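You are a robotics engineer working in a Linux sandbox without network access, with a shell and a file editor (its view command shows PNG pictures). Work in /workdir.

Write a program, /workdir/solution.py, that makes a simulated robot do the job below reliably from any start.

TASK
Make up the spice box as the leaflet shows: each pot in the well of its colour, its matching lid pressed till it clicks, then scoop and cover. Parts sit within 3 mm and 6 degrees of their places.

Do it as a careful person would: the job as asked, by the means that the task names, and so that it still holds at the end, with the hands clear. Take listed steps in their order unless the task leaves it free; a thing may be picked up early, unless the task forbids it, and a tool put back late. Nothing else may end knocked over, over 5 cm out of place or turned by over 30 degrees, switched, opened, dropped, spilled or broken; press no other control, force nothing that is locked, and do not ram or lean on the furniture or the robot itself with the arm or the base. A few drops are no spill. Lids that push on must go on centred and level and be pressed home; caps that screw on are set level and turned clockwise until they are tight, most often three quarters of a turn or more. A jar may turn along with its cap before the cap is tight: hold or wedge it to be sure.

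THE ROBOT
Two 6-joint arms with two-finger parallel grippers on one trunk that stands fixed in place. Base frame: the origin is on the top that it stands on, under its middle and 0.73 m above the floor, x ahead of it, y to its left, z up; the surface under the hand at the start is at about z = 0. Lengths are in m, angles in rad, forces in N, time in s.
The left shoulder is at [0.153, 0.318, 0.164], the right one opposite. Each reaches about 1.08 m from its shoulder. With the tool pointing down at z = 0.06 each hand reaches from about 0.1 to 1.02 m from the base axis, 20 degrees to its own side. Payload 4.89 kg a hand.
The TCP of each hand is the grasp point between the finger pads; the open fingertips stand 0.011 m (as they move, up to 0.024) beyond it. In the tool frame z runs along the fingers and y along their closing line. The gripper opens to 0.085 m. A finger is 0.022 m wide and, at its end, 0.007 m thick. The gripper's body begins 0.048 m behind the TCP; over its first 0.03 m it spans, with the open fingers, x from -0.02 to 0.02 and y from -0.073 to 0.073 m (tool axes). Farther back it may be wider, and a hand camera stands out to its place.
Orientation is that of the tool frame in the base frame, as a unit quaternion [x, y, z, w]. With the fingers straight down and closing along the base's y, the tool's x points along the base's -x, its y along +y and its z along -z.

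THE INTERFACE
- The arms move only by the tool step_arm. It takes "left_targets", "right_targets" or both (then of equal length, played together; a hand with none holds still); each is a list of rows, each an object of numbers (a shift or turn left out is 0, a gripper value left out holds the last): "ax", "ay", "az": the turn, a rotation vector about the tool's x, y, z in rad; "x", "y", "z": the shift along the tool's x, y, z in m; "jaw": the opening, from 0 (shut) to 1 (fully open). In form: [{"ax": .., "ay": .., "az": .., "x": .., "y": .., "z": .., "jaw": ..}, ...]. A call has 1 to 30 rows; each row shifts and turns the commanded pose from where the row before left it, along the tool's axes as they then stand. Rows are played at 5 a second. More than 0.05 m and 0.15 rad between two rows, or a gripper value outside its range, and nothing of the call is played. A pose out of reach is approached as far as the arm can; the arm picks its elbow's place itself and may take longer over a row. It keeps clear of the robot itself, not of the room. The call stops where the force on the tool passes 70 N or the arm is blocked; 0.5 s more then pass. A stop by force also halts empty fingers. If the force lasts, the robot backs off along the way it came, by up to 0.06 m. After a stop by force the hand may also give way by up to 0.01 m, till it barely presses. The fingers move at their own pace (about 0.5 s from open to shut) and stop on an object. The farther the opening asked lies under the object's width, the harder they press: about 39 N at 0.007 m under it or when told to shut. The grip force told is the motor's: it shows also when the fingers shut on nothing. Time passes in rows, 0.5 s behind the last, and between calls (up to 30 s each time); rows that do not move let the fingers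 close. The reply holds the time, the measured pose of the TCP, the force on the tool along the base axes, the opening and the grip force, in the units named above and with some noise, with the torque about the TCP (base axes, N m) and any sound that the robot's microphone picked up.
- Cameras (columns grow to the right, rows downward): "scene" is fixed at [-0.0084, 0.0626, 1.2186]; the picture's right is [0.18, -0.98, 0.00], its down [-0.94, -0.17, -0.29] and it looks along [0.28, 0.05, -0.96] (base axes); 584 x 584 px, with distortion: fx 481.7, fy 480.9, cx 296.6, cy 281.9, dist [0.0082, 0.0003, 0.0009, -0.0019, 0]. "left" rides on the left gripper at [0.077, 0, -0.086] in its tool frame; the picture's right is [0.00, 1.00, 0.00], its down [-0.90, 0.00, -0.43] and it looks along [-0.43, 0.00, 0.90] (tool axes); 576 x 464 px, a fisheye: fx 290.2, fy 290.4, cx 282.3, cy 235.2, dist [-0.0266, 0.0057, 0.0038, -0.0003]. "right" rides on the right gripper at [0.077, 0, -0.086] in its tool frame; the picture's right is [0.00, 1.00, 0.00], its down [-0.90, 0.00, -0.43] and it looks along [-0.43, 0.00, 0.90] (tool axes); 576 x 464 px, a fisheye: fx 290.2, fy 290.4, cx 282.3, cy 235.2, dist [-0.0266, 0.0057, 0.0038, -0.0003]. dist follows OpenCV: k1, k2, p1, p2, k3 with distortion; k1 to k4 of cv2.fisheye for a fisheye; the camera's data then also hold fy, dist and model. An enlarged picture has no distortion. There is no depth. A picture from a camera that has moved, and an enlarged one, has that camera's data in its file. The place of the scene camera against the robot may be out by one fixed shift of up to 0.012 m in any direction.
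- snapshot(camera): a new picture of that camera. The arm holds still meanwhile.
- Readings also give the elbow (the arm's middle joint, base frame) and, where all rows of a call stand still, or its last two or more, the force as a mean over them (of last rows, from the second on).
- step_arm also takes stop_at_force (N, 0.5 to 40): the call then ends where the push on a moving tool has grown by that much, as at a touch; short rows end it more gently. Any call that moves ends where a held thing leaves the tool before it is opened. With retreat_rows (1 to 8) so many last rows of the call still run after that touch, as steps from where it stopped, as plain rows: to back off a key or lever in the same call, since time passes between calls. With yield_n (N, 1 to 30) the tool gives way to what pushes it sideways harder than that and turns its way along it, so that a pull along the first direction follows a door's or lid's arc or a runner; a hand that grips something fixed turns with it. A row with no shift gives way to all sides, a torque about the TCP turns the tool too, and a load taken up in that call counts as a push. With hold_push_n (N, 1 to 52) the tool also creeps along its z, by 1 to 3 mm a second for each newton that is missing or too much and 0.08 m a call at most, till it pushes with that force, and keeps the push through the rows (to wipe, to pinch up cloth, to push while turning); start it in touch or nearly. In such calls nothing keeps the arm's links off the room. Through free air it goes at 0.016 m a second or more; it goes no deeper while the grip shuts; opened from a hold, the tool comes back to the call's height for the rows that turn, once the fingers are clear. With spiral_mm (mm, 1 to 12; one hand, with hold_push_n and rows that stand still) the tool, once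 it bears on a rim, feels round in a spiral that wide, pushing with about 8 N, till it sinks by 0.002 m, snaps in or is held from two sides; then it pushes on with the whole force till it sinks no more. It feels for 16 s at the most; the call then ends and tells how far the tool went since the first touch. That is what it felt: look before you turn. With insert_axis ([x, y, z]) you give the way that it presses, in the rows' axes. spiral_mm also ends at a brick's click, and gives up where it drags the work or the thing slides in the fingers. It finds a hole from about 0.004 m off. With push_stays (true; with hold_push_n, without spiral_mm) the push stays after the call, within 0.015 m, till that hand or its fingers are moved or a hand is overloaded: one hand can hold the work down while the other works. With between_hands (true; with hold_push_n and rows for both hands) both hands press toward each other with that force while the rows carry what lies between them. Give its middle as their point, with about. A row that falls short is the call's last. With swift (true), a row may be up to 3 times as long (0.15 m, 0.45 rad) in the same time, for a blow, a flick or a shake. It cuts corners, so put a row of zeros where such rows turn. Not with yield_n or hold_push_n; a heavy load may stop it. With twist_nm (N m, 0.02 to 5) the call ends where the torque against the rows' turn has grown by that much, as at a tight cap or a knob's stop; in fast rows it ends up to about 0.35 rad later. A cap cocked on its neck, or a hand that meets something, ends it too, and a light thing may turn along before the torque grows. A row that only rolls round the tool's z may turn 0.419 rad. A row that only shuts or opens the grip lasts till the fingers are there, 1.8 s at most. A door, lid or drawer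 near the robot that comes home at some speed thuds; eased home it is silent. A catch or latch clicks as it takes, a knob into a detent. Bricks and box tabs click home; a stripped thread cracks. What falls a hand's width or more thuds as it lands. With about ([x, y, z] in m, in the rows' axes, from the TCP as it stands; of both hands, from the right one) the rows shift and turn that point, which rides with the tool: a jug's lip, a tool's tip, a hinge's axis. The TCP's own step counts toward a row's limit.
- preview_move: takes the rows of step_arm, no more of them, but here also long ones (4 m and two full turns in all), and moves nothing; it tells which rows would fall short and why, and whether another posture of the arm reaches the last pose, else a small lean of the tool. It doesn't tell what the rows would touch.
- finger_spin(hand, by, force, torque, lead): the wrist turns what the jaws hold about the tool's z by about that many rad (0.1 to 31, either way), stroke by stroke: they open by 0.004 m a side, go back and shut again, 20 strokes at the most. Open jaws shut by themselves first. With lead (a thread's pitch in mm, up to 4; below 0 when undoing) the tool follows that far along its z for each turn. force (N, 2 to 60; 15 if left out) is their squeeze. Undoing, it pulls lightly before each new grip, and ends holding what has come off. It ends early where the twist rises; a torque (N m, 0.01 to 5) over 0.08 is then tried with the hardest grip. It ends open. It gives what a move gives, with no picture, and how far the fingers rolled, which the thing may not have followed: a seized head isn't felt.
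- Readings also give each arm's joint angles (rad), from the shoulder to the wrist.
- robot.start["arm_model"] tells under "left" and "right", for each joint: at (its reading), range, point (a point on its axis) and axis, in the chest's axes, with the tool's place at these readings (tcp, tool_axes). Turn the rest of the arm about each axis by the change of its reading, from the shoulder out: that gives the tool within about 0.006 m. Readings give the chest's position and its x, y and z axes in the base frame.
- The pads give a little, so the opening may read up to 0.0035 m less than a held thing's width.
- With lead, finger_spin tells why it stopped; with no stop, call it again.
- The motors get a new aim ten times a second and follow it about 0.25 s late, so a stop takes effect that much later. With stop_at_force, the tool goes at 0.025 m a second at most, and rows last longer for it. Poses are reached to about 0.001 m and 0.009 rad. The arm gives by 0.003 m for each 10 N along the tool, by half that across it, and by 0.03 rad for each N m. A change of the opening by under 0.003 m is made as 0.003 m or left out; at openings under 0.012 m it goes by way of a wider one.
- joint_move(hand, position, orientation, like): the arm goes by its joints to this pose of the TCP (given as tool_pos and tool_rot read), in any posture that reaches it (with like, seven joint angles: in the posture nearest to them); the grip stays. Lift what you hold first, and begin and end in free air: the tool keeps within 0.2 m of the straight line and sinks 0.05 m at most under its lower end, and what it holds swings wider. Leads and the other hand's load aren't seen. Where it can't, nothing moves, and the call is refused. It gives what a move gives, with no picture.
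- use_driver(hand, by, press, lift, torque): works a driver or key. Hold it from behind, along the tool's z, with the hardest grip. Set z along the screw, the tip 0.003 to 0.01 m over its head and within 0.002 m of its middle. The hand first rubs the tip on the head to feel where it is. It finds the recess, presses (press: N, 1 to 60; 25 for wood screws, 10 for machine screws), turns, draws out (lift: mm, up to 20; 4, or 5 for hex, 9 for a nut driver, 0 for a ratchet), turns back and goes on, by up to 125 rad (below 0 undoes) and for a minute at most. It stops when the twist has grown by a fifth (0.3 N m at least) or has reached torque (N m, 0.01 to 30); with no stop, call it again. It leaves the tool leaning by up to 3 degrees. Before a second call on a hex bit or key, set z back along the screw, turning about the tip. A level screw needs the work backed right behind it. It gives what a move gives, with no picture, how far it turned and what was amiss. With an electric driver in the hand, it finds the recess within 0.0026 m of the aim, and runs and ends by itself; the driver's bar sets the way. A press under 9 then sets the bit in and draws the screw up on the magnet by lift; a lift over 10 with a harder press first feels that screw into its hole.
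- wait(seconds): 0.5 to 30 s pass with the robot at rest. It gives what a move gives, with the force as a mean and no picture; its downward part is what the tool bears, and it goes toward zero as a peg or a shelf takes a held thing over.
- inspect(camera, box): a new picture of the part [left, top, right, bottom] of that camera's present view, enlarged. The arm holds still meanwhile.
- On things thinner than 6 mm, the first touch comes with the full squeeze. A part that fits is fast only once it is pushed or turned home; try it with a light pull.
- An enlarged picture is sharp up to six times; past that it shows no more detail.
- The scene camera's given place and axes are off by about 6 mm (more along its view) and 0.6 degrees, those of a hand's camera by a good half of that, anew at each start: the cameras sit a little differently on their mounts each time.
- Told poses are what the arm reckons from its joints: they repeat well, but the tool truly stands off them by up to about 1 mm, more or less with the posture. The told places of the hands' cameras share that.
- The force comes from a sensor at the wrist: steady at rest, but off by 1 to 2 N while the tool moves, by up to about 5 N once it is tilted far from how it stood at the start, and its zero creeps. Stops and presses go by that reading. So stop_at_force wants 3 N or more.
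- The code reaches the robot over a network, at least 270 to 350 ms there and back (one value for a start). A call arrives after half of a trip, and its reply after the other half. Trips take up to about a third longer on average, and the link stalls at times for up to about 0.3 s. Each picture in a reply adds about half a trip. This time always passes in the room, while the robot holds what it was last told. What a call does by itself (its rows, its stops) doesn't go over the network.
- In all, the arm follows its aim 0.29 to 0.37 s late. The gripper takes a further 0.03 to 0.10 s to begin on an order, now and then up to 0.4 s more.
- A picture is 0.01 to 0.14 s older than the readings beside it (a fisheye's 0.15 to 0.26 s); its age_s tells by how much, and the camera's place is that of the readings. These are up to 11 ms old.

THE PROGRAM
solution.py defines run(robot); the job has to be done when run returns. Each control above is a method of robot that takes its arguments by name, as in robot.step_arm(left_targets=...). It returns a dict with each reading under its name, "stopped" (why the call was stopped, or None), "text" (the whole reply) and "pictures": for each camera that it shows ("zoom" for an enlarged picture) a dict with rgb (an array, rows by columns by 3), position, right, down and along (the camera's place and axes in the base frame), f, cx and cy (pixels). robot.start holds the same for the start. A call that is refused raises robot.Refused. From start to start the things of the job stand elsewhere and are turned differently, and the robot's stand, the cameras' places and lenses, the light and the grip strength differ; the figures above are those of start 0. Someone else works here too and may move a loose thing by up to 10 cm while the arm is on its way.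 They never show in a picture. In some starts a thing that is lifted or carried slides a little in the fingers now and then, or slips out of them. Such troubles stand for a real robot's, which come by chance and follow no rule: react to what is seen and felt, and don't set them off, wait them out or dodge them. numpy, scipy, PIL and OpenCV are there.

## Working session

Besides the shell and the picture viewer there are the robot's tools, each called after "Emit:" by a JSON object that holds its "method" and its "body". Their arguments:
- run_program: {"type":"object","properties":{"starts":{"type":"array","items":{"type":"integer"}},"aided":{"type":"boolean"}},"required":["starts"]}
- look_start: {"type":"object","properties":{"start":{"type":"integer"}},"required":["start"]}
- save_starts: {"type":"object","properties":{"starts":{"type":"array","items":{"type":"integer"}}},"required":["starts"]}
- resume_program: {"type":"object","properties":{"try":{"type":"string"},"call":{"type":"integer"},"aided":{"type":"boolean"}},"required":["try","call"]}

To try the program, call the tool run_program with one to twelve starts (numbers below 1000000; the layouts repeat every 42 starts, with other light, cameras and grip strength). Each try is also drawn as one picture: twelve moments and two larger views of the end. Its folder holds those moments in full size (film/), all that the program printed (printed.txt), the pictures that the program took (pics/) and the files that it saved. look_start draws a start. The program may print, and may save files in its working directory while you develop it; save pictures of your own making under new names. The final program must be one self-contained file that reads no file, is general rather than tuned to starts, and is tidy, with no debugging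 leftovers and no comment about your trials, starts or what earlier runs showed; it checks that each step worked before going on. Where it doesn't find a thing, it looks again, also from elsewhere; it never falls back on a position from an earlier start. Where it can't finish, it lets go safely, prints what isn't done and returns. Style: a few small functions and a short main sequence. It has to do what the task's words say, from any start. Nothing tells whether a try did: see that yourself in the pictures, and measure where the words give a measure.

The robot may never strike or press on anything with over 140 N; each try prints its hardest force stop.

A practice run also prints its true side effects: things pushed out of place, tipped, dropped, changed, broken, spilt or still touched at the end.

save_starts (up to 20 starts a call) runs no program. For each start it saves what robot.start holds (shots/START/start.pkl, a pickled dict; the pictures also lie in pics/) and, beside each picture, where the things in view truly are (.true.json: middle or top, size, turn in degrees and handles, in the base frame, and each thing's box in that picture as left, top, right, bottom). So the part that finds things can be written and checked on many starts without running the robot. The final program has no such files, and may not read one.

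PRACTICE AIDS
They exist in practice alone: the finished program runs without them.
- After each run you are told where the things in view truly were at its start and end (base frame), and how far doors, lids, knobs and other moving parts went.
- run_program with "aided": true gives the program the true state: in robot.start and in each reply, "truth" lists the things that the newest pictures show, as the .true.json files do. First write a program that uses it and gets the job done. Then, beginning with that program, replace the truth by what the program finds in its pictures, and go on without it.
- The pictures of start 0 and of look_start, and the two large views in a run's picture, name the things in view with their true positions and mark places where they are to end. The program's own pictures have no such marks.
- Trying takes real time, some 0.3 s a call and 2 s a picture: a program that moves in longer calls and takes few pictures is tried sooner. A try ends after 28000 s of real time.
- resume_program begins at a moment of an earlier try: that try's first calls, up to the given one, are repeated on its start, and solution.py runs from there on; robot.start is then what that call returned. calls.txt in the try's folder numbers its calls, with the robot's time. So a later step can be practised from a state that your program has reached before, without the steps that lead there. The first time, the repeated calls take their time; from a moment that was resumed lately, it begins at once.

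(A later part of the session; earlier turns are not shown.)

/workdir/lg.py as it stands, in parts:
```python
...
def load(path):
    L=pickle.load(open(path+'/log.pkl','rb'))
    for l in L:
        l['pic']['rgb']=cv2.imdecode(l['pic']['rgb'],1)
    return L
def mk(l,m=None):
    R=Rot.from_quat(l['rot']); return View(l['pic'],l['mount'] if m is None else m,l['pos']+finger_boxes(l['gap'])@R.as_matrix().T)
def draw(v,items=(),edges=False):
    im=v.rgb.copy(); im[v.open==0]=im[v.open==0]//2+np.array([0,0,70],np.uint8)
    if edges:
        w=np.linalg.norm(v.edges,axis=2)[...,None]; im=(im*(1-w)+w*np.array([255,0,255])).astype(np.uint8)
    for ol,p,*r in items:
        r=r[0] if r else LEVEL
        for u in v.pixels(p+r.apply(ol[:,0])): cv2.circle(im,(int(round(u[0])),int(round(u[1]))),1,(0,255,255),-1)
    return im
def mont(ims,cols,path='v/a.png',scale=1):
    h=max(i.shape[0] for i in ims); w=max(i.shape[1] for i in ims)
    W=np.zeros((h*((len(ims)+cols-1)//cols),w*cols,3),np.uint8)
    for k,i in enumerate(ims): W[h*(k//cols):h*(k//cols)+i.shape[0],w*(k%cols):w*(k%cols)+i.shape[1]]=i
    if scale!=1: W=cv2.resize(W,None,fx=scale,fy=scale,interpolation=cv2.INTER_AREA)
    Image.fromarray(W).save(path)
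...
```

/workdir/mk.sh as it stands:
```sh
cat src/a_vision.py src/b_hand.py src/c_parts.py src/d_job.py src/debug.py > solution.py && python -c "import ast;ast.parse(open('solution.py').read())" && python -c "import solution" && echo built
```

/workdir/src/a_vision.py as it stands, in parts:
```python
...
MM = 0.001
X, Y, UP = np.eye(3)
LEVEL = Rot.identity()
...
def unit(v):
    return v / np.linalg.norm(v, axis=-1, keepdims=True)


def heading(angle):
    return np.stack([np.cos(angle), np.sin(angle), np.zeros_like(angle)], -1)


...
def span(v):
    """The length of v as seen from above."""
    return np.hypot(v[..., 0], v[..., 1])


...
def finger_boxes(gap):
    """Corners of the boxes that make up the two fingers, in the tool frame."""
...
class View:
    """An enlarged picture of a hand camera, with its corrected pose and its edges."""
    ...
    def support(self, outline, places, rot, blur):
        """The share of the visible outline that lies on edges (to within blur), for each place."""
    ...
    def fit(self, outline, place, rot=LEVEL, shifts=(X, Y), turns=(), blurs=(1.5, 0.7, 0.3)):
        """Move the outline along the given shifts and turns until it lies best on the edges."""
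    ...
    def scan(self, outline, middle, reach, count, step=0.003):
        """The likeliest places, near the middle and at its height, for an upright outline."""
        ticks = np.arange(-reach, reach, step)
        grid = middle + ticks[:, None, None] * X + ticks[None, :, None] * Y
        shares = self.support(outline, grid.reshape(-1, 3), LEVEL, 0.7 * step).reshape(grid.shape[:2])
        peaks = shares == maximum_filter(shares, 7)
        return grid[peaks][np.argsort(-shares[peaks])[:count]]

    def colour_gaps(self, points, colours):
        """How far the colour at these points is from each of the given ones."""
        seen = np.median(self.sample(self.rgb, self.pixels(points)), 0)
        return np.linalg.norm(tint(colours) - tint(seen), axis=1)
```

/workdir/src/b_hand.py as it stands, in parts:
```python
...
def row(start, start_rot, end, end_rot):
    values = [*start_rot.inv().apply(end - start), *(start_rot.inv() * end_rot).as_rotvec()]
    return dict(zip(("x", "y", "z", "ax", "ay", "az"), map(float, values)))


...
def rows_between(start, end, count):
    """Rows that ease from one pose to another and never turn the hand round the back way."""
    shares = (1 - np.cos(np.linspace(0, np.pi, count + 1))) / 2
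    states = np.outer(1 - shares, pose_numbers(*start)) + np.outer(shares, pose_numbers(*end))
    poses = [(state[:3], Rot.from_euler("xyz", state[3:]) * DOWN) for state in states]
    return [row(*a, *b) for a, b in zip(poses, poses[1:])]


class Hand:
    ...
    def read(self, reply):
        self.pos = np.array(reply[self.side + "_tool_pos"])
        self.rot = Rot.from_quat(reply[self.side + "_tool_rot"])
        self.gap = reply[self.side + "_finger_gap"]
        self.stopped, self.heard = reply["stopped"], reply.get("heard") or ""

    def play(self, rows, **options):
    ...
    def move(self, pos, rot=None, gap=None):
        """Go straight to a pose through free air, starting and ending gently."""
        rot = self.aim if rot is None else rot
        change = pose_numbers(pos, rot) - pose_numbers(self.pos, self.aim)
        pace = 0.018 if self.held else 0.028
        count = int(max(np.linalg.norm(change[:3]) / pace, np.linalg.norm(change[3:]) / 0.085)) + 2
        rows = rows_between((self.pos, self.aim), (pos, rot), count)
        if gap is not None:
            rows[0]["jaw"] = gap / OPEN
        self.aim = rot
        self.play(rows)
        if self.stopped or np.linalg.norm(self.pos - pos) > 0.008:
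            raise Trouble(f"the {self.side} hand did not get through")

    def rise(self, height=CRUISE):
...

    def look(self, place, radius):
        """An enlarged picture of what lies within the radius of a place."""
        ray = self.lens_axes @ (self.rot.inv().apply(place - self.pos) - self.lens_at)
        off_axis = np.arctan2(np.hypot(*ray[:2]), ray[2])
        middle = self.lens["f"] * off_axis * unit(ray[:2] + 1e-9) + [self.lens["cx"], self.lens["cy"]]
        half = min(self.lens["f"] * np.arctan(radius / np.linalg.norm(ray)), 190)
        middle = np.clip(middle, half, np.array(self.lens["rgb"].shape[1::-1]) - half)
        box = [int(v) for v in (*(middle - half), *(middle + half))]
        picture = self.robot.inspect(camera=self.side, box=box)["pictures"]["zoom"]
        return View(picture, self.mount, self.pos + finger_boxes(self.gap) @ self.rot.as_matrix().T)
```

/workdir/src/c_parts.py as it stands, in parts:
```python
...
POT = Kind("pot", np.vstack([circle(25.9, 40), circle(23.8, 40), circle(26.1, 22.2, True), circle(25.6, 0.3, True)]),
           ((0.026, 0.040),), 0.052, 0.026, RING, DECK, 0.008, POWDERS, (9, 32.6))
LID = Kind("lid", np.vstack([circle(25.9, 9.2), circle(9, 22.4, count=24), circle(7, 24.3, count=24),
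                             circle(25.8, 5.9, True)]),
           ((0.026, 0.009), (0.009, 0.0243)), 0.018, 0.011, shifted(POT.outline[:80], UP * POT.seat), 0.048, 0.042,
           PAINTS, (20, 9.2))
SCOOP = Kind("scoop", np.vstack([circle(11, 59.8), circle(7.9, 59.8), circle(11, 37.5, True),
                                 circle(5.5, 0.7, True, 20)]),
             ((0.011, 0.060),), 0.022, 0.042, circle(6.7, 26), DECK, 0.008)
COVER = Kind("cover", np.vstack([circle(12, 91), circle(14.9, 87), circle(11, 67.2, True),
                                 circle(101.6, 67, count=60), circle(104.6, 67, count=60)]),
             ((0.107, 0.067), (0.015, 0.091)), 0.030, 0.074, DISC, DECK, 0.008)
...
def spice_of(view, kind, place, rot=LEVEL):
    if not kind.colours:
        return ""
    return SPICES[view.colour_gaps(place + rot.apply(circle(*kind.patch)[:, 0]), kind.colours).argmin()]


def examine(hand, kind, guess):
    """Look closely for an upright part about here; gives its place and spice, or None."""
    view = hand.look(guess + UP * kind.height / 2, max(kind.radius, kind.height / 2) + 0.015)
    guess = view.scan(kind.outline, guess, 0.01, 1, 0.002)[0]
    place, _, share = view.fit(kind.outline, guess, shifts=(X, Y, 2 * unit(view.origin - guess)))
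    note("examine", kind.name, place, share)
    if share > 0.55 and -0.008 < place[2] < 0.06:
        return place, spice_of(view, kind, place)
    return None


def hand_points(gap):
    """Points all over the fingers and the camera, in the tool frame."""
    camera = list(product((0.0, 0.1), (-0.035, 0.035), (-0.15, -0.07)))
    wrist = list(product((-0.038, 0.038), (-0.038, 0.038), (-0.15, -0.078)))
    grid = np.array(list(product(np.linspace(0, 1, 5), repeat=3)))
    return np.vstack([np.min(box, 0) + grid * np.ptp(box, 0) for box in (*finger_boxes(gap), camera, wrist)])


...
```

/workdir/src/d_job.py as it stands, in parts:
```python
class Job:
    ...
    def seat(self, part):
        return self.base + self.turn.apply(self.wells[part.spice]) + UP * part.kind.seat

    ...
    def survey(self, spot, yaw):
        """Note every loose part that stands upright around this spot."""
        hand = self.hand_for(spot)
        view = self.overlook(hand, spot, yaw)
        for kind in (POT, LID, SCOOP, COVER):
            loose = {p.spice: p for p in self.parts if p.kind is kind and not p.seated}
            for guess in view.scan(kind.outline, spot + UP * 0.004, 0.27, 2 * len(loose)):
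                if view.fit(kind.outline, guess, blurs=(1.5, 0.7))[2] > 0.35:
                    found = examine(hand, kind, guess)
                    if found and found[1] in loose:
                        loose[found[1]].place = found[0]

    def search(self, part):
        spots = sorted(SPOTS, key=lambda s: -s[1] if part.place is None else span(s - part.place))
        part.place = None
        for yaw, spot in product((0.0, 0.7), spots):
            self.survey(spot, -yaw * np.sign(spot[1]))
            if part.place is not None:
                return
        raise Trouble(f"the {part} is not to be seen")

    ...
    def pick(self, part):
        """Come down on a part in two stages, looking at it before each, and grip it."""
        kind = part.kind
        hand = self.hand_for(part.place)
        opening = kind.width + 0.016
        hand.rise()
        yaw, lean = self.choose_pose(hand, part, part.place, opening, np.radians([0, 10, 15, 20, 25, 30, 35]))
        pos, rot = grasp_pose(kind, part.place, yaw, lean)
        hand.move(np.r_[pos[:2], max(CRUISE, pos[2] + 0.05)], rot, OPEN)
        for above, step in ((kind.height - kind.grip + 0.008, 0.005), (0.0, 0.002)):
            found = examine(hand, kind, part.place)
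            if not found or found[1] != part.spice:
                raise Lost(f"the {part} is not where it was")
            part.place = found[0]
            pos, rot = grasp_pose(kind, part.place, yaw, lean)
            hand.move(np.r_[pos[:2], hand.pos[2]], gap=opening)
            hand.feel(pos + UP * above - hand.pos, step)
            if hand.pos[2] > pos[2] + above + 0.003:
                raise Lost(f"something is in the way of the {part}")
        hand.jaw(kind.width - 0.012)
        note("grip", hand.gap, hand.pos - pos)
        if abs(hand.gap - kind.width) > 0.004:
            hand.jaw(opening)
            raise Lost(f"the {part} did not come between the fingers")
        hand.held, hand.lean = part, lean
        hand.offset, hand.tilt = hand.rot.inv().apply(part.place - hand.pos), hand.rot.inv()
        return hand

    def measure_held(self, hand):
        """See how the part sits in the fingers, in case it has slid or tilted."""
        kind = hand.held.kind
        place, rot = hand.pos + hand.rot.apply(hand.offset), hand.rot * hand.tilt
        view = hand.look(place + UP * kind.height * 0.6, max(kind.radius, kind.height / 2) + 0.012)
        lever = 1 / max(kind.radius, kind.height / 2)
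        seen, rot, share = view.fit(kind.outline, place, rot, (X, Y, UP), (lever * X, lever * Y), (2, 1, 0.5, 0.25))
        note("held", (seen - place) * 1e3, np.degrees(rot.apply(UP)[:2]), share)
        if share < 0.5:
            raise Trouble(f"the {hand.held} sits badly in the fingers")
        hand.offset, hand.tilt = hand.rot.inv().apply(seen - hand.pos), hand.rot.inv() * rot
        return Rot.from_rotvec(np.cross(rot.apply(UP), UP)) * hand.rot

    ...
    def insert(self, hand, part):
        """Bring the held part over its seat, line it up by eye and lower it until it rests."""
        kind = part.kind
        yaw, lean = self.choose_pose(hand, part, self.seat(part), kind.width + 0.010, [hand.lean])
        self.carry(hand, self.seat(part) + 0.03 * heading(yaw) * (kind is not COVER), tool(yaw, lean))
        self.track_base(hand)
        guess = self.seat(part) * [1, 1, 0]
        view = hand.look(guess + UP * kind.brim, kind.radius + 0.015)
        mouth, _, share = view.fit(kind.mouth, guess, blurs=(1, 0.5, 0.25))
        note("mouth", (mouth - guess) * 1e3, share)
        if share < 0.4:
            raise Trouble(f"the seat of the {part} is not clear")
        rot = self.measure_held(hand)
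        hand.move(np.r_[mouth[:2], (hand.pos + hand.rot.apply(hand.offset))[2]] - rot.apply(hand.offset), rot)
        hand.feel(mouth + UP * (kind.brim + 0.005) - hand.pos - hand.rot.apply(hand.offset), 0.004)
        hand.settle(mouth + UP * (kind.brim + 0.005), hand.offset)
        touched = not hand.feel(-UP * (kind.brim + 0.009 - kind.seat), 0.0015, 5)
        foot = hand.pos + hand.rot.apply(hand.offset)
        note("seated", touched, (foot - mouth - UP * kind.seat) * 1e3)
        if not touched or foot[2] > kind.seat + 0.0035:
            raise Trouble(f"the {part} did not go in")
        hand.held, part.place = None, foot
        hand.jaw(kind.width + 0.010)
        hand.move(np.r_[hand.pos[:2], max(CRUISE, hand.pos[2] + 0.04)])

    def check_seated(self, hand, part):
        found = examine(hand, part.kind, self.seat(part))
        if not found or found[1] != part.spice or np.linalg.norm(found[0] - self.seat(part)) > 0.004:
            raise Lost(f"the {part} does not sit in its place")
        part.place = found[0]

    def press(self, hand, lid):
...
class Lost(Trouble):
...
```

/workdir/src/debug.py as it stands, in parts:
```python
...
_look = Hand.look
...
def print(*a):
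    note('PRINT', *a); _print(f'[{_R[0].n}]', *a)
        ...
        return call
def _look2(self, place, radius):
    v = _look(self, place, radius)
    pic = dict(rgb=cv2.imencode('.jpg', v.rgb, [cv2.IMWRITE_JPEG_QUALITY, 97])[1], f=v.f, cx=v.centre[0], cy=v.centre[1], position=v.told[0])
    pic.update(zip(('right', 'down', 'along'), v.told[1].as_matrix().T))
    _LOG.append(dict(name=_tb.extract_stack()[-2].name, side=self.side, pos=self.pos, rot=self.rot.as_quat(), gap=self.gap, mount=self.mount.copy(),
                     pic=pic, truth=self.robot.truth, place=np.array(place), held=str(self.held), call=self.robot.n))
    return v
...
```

View /workdir/runs/012_start0/film.png

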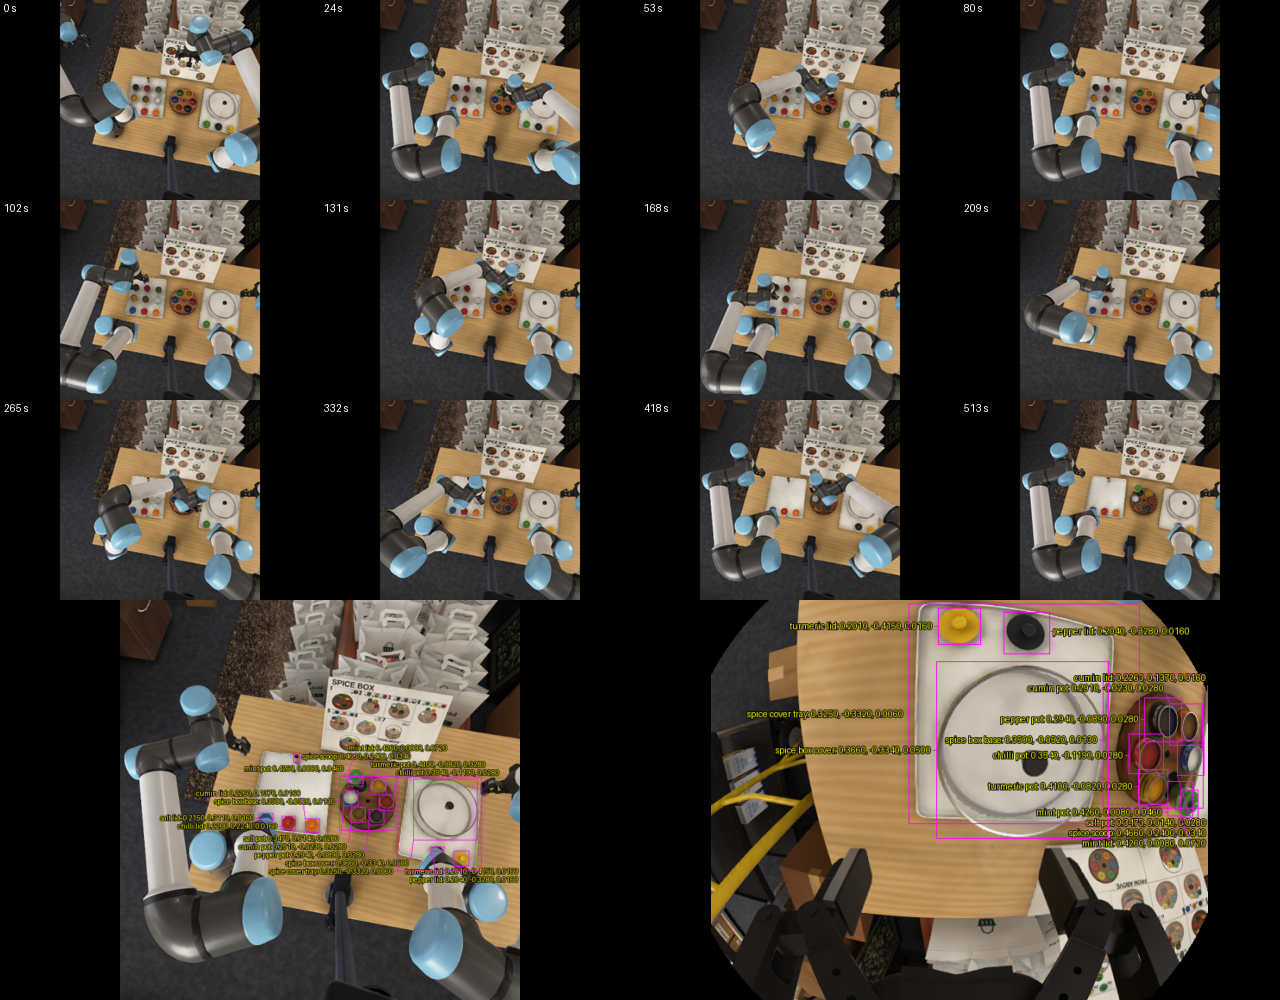

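```bash
cd /workdir; cat > env.py <<'EOF'
for f in ('src/a_vision.py','src/b_hand.py','src/c_parts.py','lg.py'): exec(open(f).read())
def note(*a): pass
EOF
cat > t10.py <<'EOF'
exec(open('env.py').read())
L=load('runs/012_start0')
mont([draw(mk(L[i]),edges=e) for i,e in ((85,1),(88,0),(83,0),(84,0),(29,0),(14,0),(49,0),(71,0))],4,scale=0.7)
EOF
python t10.py
```

```text
(no output)
```

View /workdir/v/a.png

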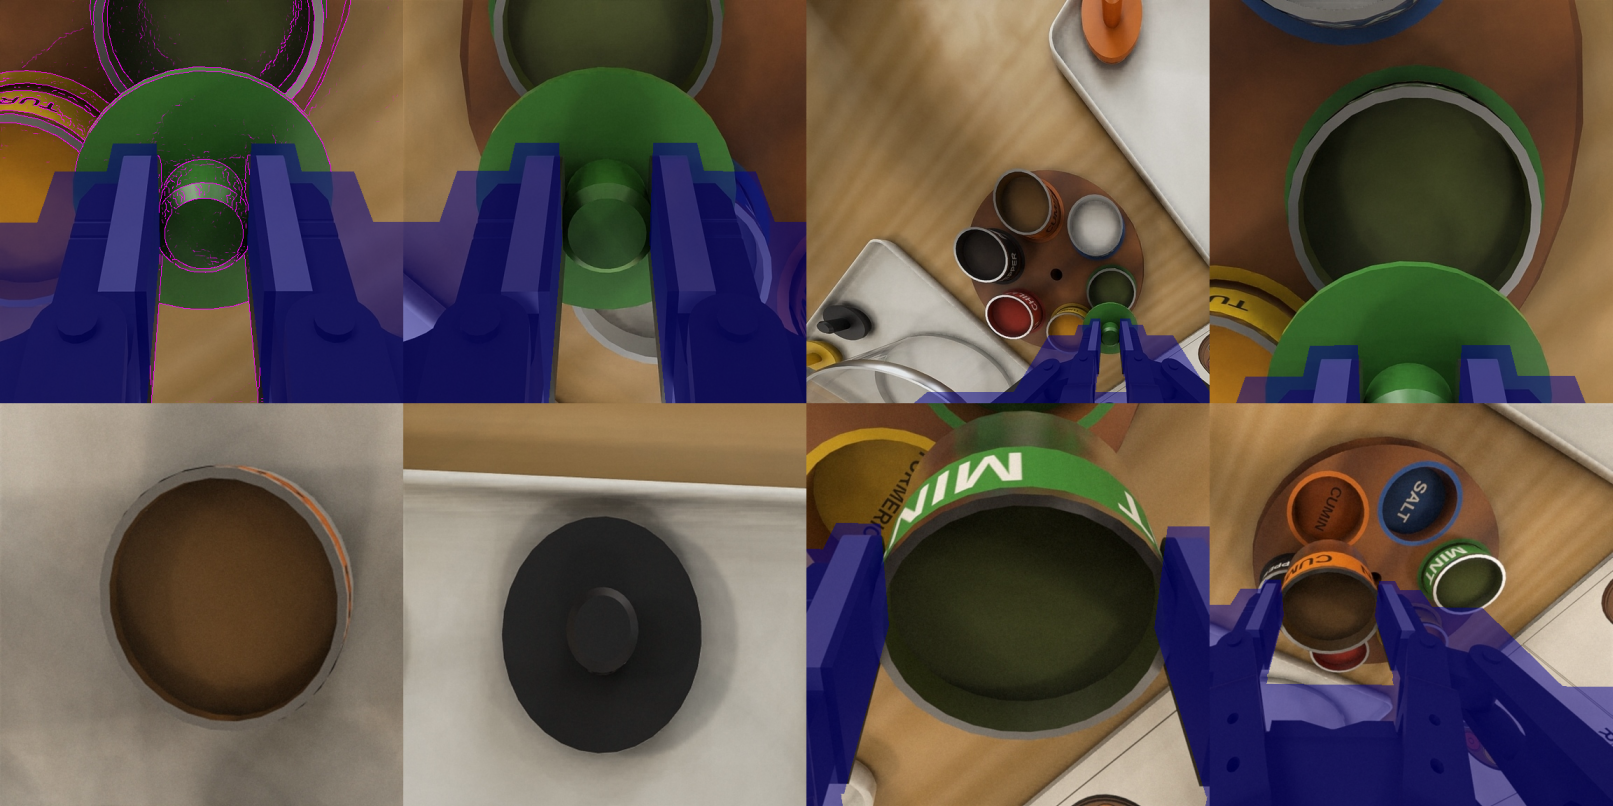

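```bash
cd /workdir; python - <<'EOF'
s=open('src/a_vision.py').read()
s=s.replace('''    def colour_gaps(''','''    def locate(self, outline, near, rots=(LEVEL,), turns=()):
        """Find an outline within a centimetre or so of a place, at whatever distance it stands."""
        middle = near + rots[0].apply(outline[:, 0].mean(0))
        across = np.arange(-0.012, 0.0121, 0.0015)
        sideways = np.array(list(product(across, across))) @ self.axes.T[:2]
        middles = self.origin + np.vstack([(middle - self.origin + sideways) * k for k in np.arange(0.87, 1.11, 0.015)])
        fits = []
        for rot in rots:
            places = middles - rot.apply(outline[:, 0].mean(0))
            shares = self.support(outline, places, rot, 0.8 * MM)
            fits += [(shares[i], places[i], rot) for i in np.argsort(-shares)[:2]]
        shifts = (*self.axes.T[:2], 3 * unit(middle - self.origin))
        return max((self.fit(outline, place, rot, shifts, turns, (0.6, 0.3))
                    for _, place, rot in sorted(fits, key=lambda f: -f[0])[:4]), key=lambda f: f[2])

    def colour_gaps(''')
open('src/a_vision.py','w').write(s)
EOF
cat > t11.py <<'EOF'
exec(open('env.py').read())
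import re
run=sys.argv[1]
L=load(run); K={k.name:k for k in (POT,LID,SCOOP,COVER)}
for line in open(run+'/notes.txt'):
    w=line.split()
    i=int(w[1][1:]); l=L[i]
    if w[3]=='examine' and float(w[-1])<0.85:
        k=K[w[4]]; t=time.time(); v=mk(l); p,_,sc=v.locate(k.outline,l['place']-UP*k.height/2)
        T=[(np.linalg.norm(np.r_[x['centre'][:2],x['foot_top_z'][0]]-p),x['name']) for x in l['truth'] if x['name'].endswith(k.name)]
        print(i,k.name,w[-1],'->',p.round(4),f'{sc:.2f}', 'TRUE' if T and min(T)[0]<0.004 else '',f'{time.time()-t:.1f}')
    if w[3]=='held':
        k=K[l['held'].split()[-1]]; t=time.time(); v=mk(l); g=l['place']-UP*k.height*0.6; y=Rot.from_quat(l['rot']).apply(Y)
        lever=1/max(k.radius,k.height/2)
        p,r,sc=v.locate(k.outline,g,[Rot.from_rotvec(y*np.radians(a)) for a in (0,-6,6,-12,12,-18,18)],(lever*X,lever*Y))
        print(i,'held',k.name,' '.join(w[4:]),'->',((p-g)*1e3).round(1),np.degrees(r.apply(UP)[:2]).round(1),f'{sc:.2f} {time.time()-t:.1f}')
EOF
python t11.py runs/012_start0
```

```text
10 pot 0.269 -> [ 0.3941 -0.1048  0.0167] 0.26  0.3
11 pot 0.262 -> [ 0.3395 -0.1501  0.0352] 0.39  0.3
12 pot 0.396 -> [ 0.2064 -0.4074  0.0024] 0.39  0.3
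13 pot 0.295 -> [ 0.2929 -0.0972 -0.0027] 0.35  0.3
14 pot 0.576 -> [ 0.2088 -0.3281  0.0007] 0.55  0.3
15 pot 0.411 -> [ 0.2116 -0.2484  0.0015] 0.39  0.3
16 lid 0.831 -> [ 0.2019 -0.4146  0.0036] 0.81 TRUE 0.3
18 lid 0.815 -> [ 0.2078 -0.2409  0.0037] 0.81 TRUE 0.3
19 lid 0.173 -> [ 0.2929 -0.0972  0.0281] 0.36  0.3
20 scoop 0.240 -> [ 0.2103 -0.2438 -0.0227] 0.24  0.3
21 cover 0.761 -> [ 0.3663 -0.3335  0.0044] 0.76 TRUE 0.5
25 pot 0.333 -> [0.337 0.048 0.03 ] 0.34  0.4
26 pot 0.353 -> [0.3878 0.026  0.0346] 0.39  0.3
28 pot 0.777 -> [0.3119 0.1434 0.0041] 0.78 TRUE 0.3
29 pot 0.665 -> [ 0.3063  0.2298 -0.0045] 0.66  0.4
30 pot 0.197 -> [0.2885 0.0161 0.0303] 0.29  0.3
32 pot 0.243 -> [0.2198 0.3075 0.0019] 0.40  0.3
33 pot 0.365 -> [0.225  0.2277 0.0008] 0.37  0.3
34 pot 0.382 -> [ 0.2296  0.1456 -0.009 ] 0.22  0.3
36 lid 0.780 -> [0.2263 0.1379 0.0042] 0.75 TRUE 0.3
37 lid 0.781 -> [0.2144 0.3111 0.0034] 0.77 TRUE 0.3
38 lid 0.543 -> [0.3969 0.1488 0.0342] 0.53  0.3
39 lid 0.474 -> [0.3895 0.236  0.0376] 0.52  0.3
40 lid 0.506 -> [0.3834 0.3216 0.0384] 0.51  0.3
41 lid 0.391 -> [0.3003 0.3165 0.0187] 0.50  0.3
42 lid 0.500 -> [0.3058 0.23   0.0181] 0.49  0.3
43 lid 0.139 -> [0.3389 0.0371 0.0478] 0.28  0.3
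44 scoop 0.809 -> [0.4669 0.2405 0.0021] 0.81 TRUE 0.3
49 held pot [0.5 -0.4 -0.1] [-0.1 0.3] 0.844 -> [ 0.6 -0.3 -0. ] [-0.4  0.1] 0.87 1.8
55 held pot [0.6 -0.7 -0.6] [0.2 -0.1] 0.869 -> [ 0.6 -0.3 -0.3] [ 0.2 -0.5] 0.91 1.7
61 held pot [-0.7 -0.9 -0.3] [0.0 0.5] 0.821 -> [-0.5 -1.  -0.3] [-0.3  0.6] 0.88 1.7
67 held pot [0.2 -0.7 0.4] [-0.5 0.2] 0.852 -> [ 0.1 -0.6  0.5] [-0.3  0.2] 0.89 1.7
73 held pot [-0.0 -0.0 0.2] [-0.2 -0.4] 0.874 -> [ 0.2 -0.6 -0.2] [-0.4  0. ] 0.94 1.7
79 held pot [-0.3 -0.0 0.1] [0.1 -0.1] 0.881 -> [-0.1 -0.  -0. ] [-0. -0.] 0.94 1.9
80 pot 0.845 -> [ 0.3473  0.014  -0.0044] 0.55  0.4
85 held lid [1.1 -2.0 -3.7] [-4.3 5.8] 0.488 -> [-0.3 -0.6  0.1] [0.3 0.3] 0.95 1.3
88 held lid [0.1 0.4 0.5] [-0.2 -0.3] 0.849 -> [0.  0.3 0.5] [-0.1 -0.2] 0.84 1.3
93 lid 0.375 -> [ 0.4111 -0.0816  0.0386] 0.65  0.3
94 lid 0.357 -> [ 0.3526 -0.1147  0.0317] 0.47  0.3
95 lid 0.374 -> [ 0.2945 -0.0854  0.0326] 0.38  0.3
97 lid 0.380 -> [ 0.2915 -0.0226  0.039 ] 0.51  0.3
98 lid 0.379 -> [0.575  0.0393 0.036 ] 0.36  0.3
99 lid 0.456 -> [0.3471 0.0145 0.0253] 0.46  0.3
100 lid 0.427 -> [ 5.579e-01 -1.430e-01  4.000e-04] 0.42  0.3
102 scoop 0.527 -> [ 0.5146 -0.1197  0.0122] 0.52  0.2
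```

```bash
cd /workdir; cat > t12.py <<'EOF'
exec(open('env.py').read())
L=load('runs/012_start0'); o=[]
for i,p,q in ((29,[0.3062,0.2297,0.004],[0.3063,0.2298,-0.0045]),(80,[0.347,0.0139,0.0082],[0.3473,0.014,-0.0044])):
    v=mk(L[i])
    for a in (p,q):
        a,_,s=v.fit(POT.outline,np.array(a),blurs=(0.5,0.3)); print(i,a,s,[v.support(POT.outline[k*40:k*40+40],a,LEVEL,0.0003).round(2) for k in range(4)], v.origin)
        o.append(draw(v,[(POT.outline,a)],True))
mont(o,2)
EOF
python t12.py
```

```text
29 [0.30612139 0.23009748 0.004     ] 0.9111815308516363 [array([0.85]), array([0.97]), array([1.]), array([0.81])] [0.27908881 0.2676795  0.36229214]
29 [ 0.30626297  0.22976792 -0.0045    ] 0.664480891898948 [array([0.47]), array([0.68]), array([0.93]), array([0.96])] [0.27908881 0.2676795  0.36229214]
80 [0.34697688 0.01391712 0.0082    ] 0.8307747251851523 [array([1.08]), array([0.76]), array([0.95]), array([0.23])] [0.27646893 0.01405332 0.2176633 ]
80 [ 0.34728125  0.01398927 -0.0044    ] 0.5475830978087439 [array([0.59]), array([0.45]), array([0.87]), array([0.37])] [0.27646893 0.01405332 0.2176633 ]
```

View /workdir/v/a.png

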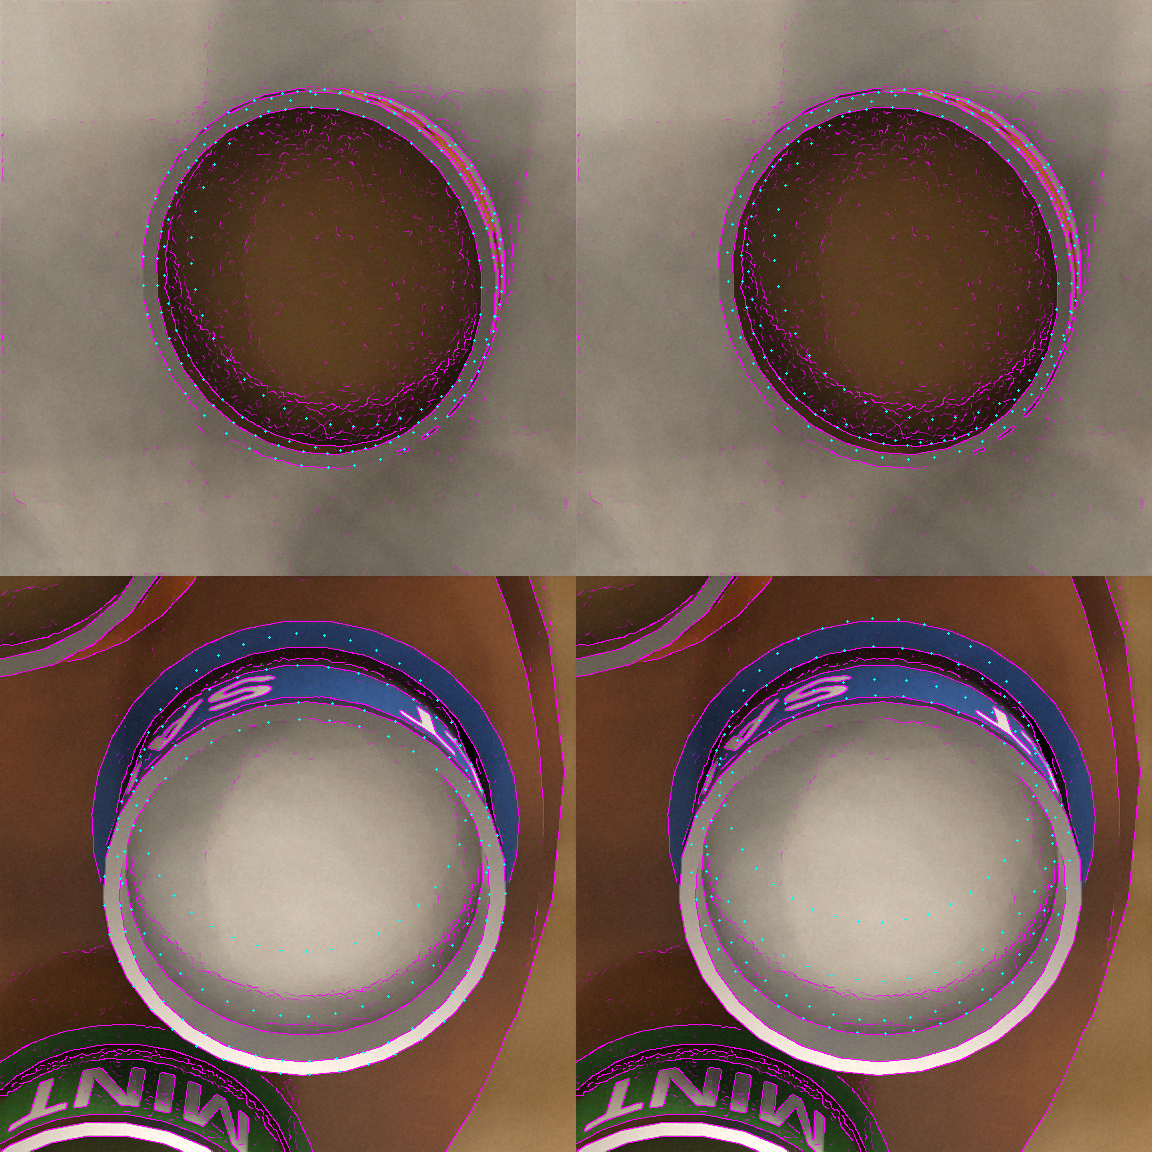

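```bash
cd /workdir; python - <<'EOF'
s=open('src/a_vision.py').read()
a=s.index("    def locate("); b=s.index("    def colour_gaps(")
s=s[:a]+'''    def locate(self, outline, near, rots=(LEVEL,), turns=()):
        """Find an outline within a centimetre or so of a place, at whatever distance it stands."""
        coarse, fine = (np.array(list(product(t, t))) @ self.axes.T[:2] * MM
                        for t in (np.arange(-12, 12.1, 1.5), np.arange(-1.2, 1.3, 0.4)))
        ray = near + rots[0].apply(outline[:, 0].mean(0)) - self.origin
        seeds = []
        for rot in rots:
            layers = np.multiply.outer(np.arange(0.88, 1.11, 0.012), ray + coarse)
            layers += self.origin - rot.apply(outline[:, 0].mean(0))
            shares = self.support(outline, layers.reshape(-1, 3), rot, 0.8 * MM).reshape(len(layers), -1)
            places = np.vstack([layer[best] + fine for layer, best in zip(layers, shares.argmax(1))])
            shares = self.support(outline, places, rot, 0.4 * MM)
            seeds.append((shares.max(), places[shares.argmax()], rot))
        shifts = (*self.axes.T[:2], 3 * unit(ray))
        return max((self.fit(outline, place, rot, shifts, turns, (0.5, 0.3))
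                    for _, place, rot in sorted(seeds, key=lambda seed: -seed[0])[:3]), key=lambda fit: fit[2])

'''+s[b:]
open('src/a_vision.py','w').write(s)

s=open('src/b_hand.py').read()
s=s.replace('''        self.play(rows)
        if self.stopped or np.linalg.norm(self.pos - pos) > 0.008:''','''        self.play(rows)
        if not self.stopped and np.linalg.norm(self.pos - pos) > 0.004:
            self.play(rows_between((self.pos, rot), (pos, rot), 30 if np.linalg.norm(self.pos - pos) > 0.03 else 2))
        if self.stopped or np.linalg.norm(self.pos - pos) > 0.008:''').replace('''        if not self.stopped and np.linalg.norm(self.pos - pos) > 0.004:
            self.play(rows_between((self.pos, rot), (pos, rot), 30 if np.linalg.norm(self.pos - pos) > 0.03 else 2))''','''        if not self.stopped and 0.004 < np.linalg.norm(self.pos - pos) < 0.03:
            self.play([row(self.pos, rot, pos, rot)])''')
s=s.replace('''    def look(self, place, radius):''','''    def carried(self):
        """Where the foot of the held part is."""
        return self.pos + self.rot.apply(self.offset)

    def look(self, place, radius, at_held=False):''')
s=s.replace('''        return View(picture, self.mount, self.pos + finger_boxes(self.gap) @ self.rot.as_matrix().T)''','''        hidden = list(self.pos + finger_boxes(self.gap) @ self.rot.as_matrix().T)
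        if self.held and self.held.kind is not COVER and not at_held:
            hidden.append(self.carried() + self.held.kind.outline[:, 0])
        return View(picture, self.mount, hidden)''')
open('src/b_hand.py','w').write(s)

s=open('src/c_parts.py').read()
a=s.index("def examine("); b=s.index("def hand_points(")
s=s[:a]+'''def examine(hand, kind, guess):
    """Look closely for an upright part about here; gives how well it fits, its place and its spice."""
    view = hand.look(guess + UP * kind.height / 2, max(kind.radius, kind.height / 2) + 0.015)
    place, _, share = view.locate(kind.outline, guess)
    note("examine", kind.name, place, share)
    return share * (-0.006 < place[2] < 0.06), place, spice_of(view, kind, place)


'''+s[b:]
open('src/c_parts.py','w').write(s)

s=open('src/d_job.py').read()
a=s.index("        for kind in (POT, LID, SCOOP, COVER):"); b=s.index("    def search(")
s=s[:a]+'''        finds = [(*examine(hand, kind, guess), kind)
                 for kind, count in ((POT, 10), (LID, 10), (SCOOP, 2), (COVER, 1))
                 for guess in view.scan(kind.outline, spot + UP * 0.004, 0.27, count)
                 if view.fit(kind.outline, guess, blurs=(1.5, 0.7))[2] > 0.36]
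        taken = []
        for share, place, spice, kind in sorted(finds, key=lambda find: -find[0]):
            part = next(p for p in self.parts if p.kind is kind and p.spice == spice)
            if share > 0.6 and all(p is not part and span(p.place - place) > 0.02 for p in taken):
                part.place = place
                taken.append(part)

'''+s[b:]
s=s.replace('''            found = examine(hand, kind, part.place)
            if not found or found[1] != part.spice:
                raise Lost(f"the {part} is not where it was")
            part.place = found[0]
''','''            share, place, spice = examine(hand, kind, part.place)
            if share < 0.6 or spice != part.spice:
                raise Lost(f"the {part} is not where it was")
            part.place = place
''')
s=s.replace('''        found = examine(hand, part.kind, self.seat(part))
        if not found or found[1] != part.spice or np.linalg.norm(found[0] - self.seat(part)) > 0.004:
            raise Lost(f"the {part} does not sit in its place")
        part.place = found[0]
''','''        share, place, spice = examine(hand, part.kind, self.seat(part))
        if share < 0.5 or spice != part.spice or np.linalg.norm(place - self.seat(part)) > 0.004:
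            raise Lost(f"the {part} does not sit in its place")
        part.place = place
''')
s=s.replace("hand.pos + hand.rot.apply(hand.offset)","hand.carried()").replace("- hand.pos - hand.rot.apply(hand.offset)","- hand.carried()").replace("(hand.carried())[2]","hand.carried()[2]")
s=s.replace('''max(kind.radius, kind.height / 2) + 0.012)
        lever = 1 / max(kind.radius, kind.height / 2)
        seen, rot, share = view.fit(kind.outline, place, rot, (X, Y, UP), (lever * X, lever * Y), (2, 1, 0.5, 0.25))''','''max(kind.radius, kind.height / 2) + 0.012, True)
        lever = 1 / max(kind.radius, kind.height / 2)
        rots = [Rot.from_rotvec(hand.rot.apply(Y) * angle) * rot for angle in (0, -0.1, 0.1, -0.2, 0.2, -0.3, 0.3)]
        seen, rot, share = view.locate(kind.outline, place, rots, (lever * X, lever * Y))''')
s=s.replace("0.03 * heading(yaw) * (kind is not COVER)","0.045 * heading(yaw) * (kind is not COVER)")
open('src/d_job.py','w').write(s)
s=open('src/debug.py').read()
s=s.replace("def _look2(self, place, radius):\n    v = _look(self, place, radius)","def _look2(self, place, *a, **k):\n    v = _look(self, place, *a, **k)")
open('src/debug.py','w').write(s)
EOF
python t11.py runs/012_start0 | grep -E "TRUE|held|^(29|80|93|14) "; sh mk.sh
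```

```text
14 pot 0.576 -> [ 0.2088 -0.3281  0.0006] 0.55  0.3
16 lid 0.831 -> [ 0.2019 -0.4146  0.0036] 0.81 TRUE 0.3
18 lid 0.815 -> [ 0.2078 -0.2409  0.0037] 0.81 TRUE 0.3
21 cover 0.761 -> [ 0.3663 -0.3335  0.0045] 0.76 TRUE 0.4
28 pot 0.777 -> [0.3119 0.1434 0.0041] 0.78 TRUE 0.3
29 pot 0.665 -> [0.3061 0.2302 0.0046] 0.92 TRUE 0.3
36 lid 0.780 -> [0.2263 0.1379 0.0042] 0.75 TRUE 0.3
37 lid 0.781 -> [0.2144 0.3111 0.0034] 0.77 TRUE 0.3
44 scoop 0.809 -> [0.4669 0.2405 0.0022] 0.81 TRUE 0.4
49 held pot [0.5 -0.4 -0.1] [-0.1 0.3] 0.844 -> [ 0.6 -0.3 -0. ] [-0.3  0.1] 0.87 2.2
55 held pot [0.6 -0.7 -0.6] [0.2 -0.1] 0.869 -> [ 0.5 -0.4 -0.4] [ 0.2 -0.4] 0.91 2.3
61 held pot [-0.7 -0.9 -0.3] [0.0 0.5] 0.821 -> [-0.7 -0.8 -0.3] [0.  0.4] 0.89 2.5
67 held pot [0.2 -0.7 0.4] [-0.5 0.2] 0.852 -> [ 0.2 -0.6  0.5] [-0.4  0.2] 0.89 1.9
73 held pot [-0.0 -0.0 0.2] [-0.2 -0.4] 0.874 -> [ 0.2 -0.6 -0.2] [-0.4  0. ] 0.94 1.9
79 held pot [-0.3 -0.0 0.1] [0.1 -0.1] 0.881 -> [-0.1 -0.1  0. ] [ 0. -0.] 0.94 2.2
80 pot 0.845 -> [0.347  0.0139 0.0082] 0.83 TRUE 0.4
85 held lid [1.1 -2.0 -3.7] [-4.3 5.8] 0.488 -> [-0.3 -0.6  0.1] [0.2 0.3] 0.95 1.6
88 held lid [0.1 0.4 0.5] [-0.2 -0.3] 0.849 -> [0.  0.4 0.4] [-0.1 -0.2] 0.84 1.9
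93 lid 0.375 -> [ 0.4111 -0.0816  0.0386] 0.65  0.4
built
```

Emit:
{"method": "run_program", "body": {"starts": [0,1], "aided": true}}

```text
start 0: the program ran to its end; ended at 873 s after 459 calls; force stops 0; side effects: none; picture: runs/013_start0/film.png
truly, at the start (base frame, m): spice box base middle [0.35, -0.052, 0.013], turned -87.0 degrees; chilli pot middle [0.391, 0.235, 0.024], turned -86.0 degrees; turmeric pot middle [0.301, 0.317, 0.024], turned -86.0 degrees; mint pot middle [0.397, 0.149, 0.024], turned -86.0 degrees; salt pot middle [0.312, 0.143, 0.024], turned -86.0 degrees; cumin pot middle [0.306, 0.23, 0.024], turned -86.0 degrees; pepper pot middle [0.385, 0.322, 0.024], turned -86.0 degrees; spice scoop middle [0.466, 0.24, 0.034], turned -86.0 degrees; spice box cover middle [0.366, -0.334, 0.05], turned -92.0 degrees; chilli lid middle [0.22, 0.224, 0.016], turned -86.0 degrees; turmeric lid middle [0.201, -0.415, 0.016], turned -92.0 degrees; mint lid middle [0.207, -0.241, 0.016], turned -92.0 degrees; salt lid middle [0.215, 0.311, 0.016], turned -86.0 degrees; cumin lid middle [0.226, 0.137, 0.016], turned -86.0 degrees; pepper lid middle [0.204, -0.328, 0.016], turned -92.0 degrees; spice box leaflet middle [0.634, -0.05, 0.133], turned -90.0 degrees
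truly, at the end (base frame, m): spice box base middle [0.351, -0.052, 0.013], turned -87.0 degrees; chilli pot middle [0.356, -0.12, 0.028], turned -163.0 degrees; turmeric pot middle [0.411, -0.081, 0.028], turned -111.0 degrees; mint pot middle [0.408, -0.015, 0.028], turned -99.0 degrees; salt pot middle [0.347, 0.014, 0.028], turned -40.0 degrees; cumin pot middle [0.292, -0.023, 0.028], turned -111.0 degrees; pepper pot middle [0.296, -0.088, 0.028], turned -135.0 degrees; spice scoop middle [0.351, -0.052, 0.038], turned -121.0 degrees; spice box cover middle [0.351, -0.052, 0.054], turned -56.0 degrees; chilli lid middle [0.356, -0.12, 0.054], turned -97.0 degrees; turmeric lid middle [0.411, -0.081, 0.054], turned 2.0 degrees; mint lid middle [0.408, -0.015, 0.054], turned -71.0 degrees; salt lid middle [0.347, 0.014, 0.054], turned 164.0 degrees; cumin lid middle [0.292, -0.023, 0.054], turned -90.0 degrees; pepper lid middle [0.296, -0.088, 0.054], turned 35.0 degrees; spice cover tray middle [0.325, -0.332, 0.006], turned -92.0 degrees
[440] the base is not where it was
[446] the base is not where it was
[452] the base is not where it was
[458] the base is not where it was
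[458] not done: cover
[459] heard thud
calls 459 pictures 134 time 872.7

start 1: the program ran to its end; ended at 819 s after 454 calls; force stops 0; side effects: none; picture: runs/013_start1/film.png
truly, at the start (base frame, m): spice box base middle [0.364, -0.046, 0.013], turned -89.0 degrees; chilli pot middle [0.39, 0.223, 0.024], turned -89.0 degrees; turmeric pot middle [0.304, 0.309, 0.024], turned -89.0 degrees; mint pot middle [0.39, 0.136, 0.024], turned -89.0 degrees; salt pot middle [0.305, 0.135, 0.024], turned -89.0 degrees; cumin pot middle [0.305, 0.222, 0.024], turned -89.0 degrees; pepper pot middle [0.389, 0.31, 0.024], turned -89.0 degrees; spice scoop middle [0.465, 0.224, 0.034], turned -89.0 degrees; spice box cover middle [0.382, -0.338, 0.05], turned -88.0 degrees; chilli lid middle [0.219, 0.221, 0.016], turned -89.0 degrees; turmeric lid middle [0.223, -0.431, 0.016], turned -88.0 degrees; mint lid middle [0.217, -0.257, 0.016], turned -88.0 degrees; salt lid middle [0.218, 0.308, 0.016], turned -89.0 degrees; cumin lid middle [0.219, 0.134, 0.016], turned -89.0 degrees; pepper lid middle [0.22, -0.344, 0.016], turned -88.0 degrees; spice box leaflet middle [0.632, -0.041, 0.133], turned -89.0 degrees
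truly, at the end (base frame, m): spice box base middle [0.365, -0.046, 0.013], turned -89.0 degrees; chilli pot middle [0.366, -0.114, 0.028], turned -66.0 degrees; turmeric pot middle [0.423, -0.079, 0.028], turned -112.0 degrees; mint pot middle [0.423, -0.011, 0.028], turned -99.0 degrees; salt pot middle [0.364, 0.02, 0.028], turned -48.0 degrees; cumin pot middle [0.306, -0.014, 0.028], turned -112.0 degrees; pepper pot middle [0.308, -0.081, 0.028], turned -135.0 degrees; spice scoop middle [0.365, -0.046, 0.038], turned -122.0 degrees; spice box cover middle [0.365, -0.046, 0.054], turned -51.0 degrees; chilli lid middle [0.366, -0.114, 0.054], turned -98.0 degrees; turmeric lid middle [0.423, -0.079, 0.054], turned 4.0 degrees; mint lid middle [0.423, -0.011, 0.054], turned 125.0 degrees; salt lid middle [0.364, 0.02, 0.054], turned -17.0 degrees; cumin lid middle [0.306, -0.014, 0.054], turned -90.0 degrees; pepper lid middle [0.308, -0.081, 0.054], turned -135.0 degrees; spice cover tray middle [0.341, -0.34, 0.006], turned -88.0 degrees
calls 454 pictures 127 time 818.8
```

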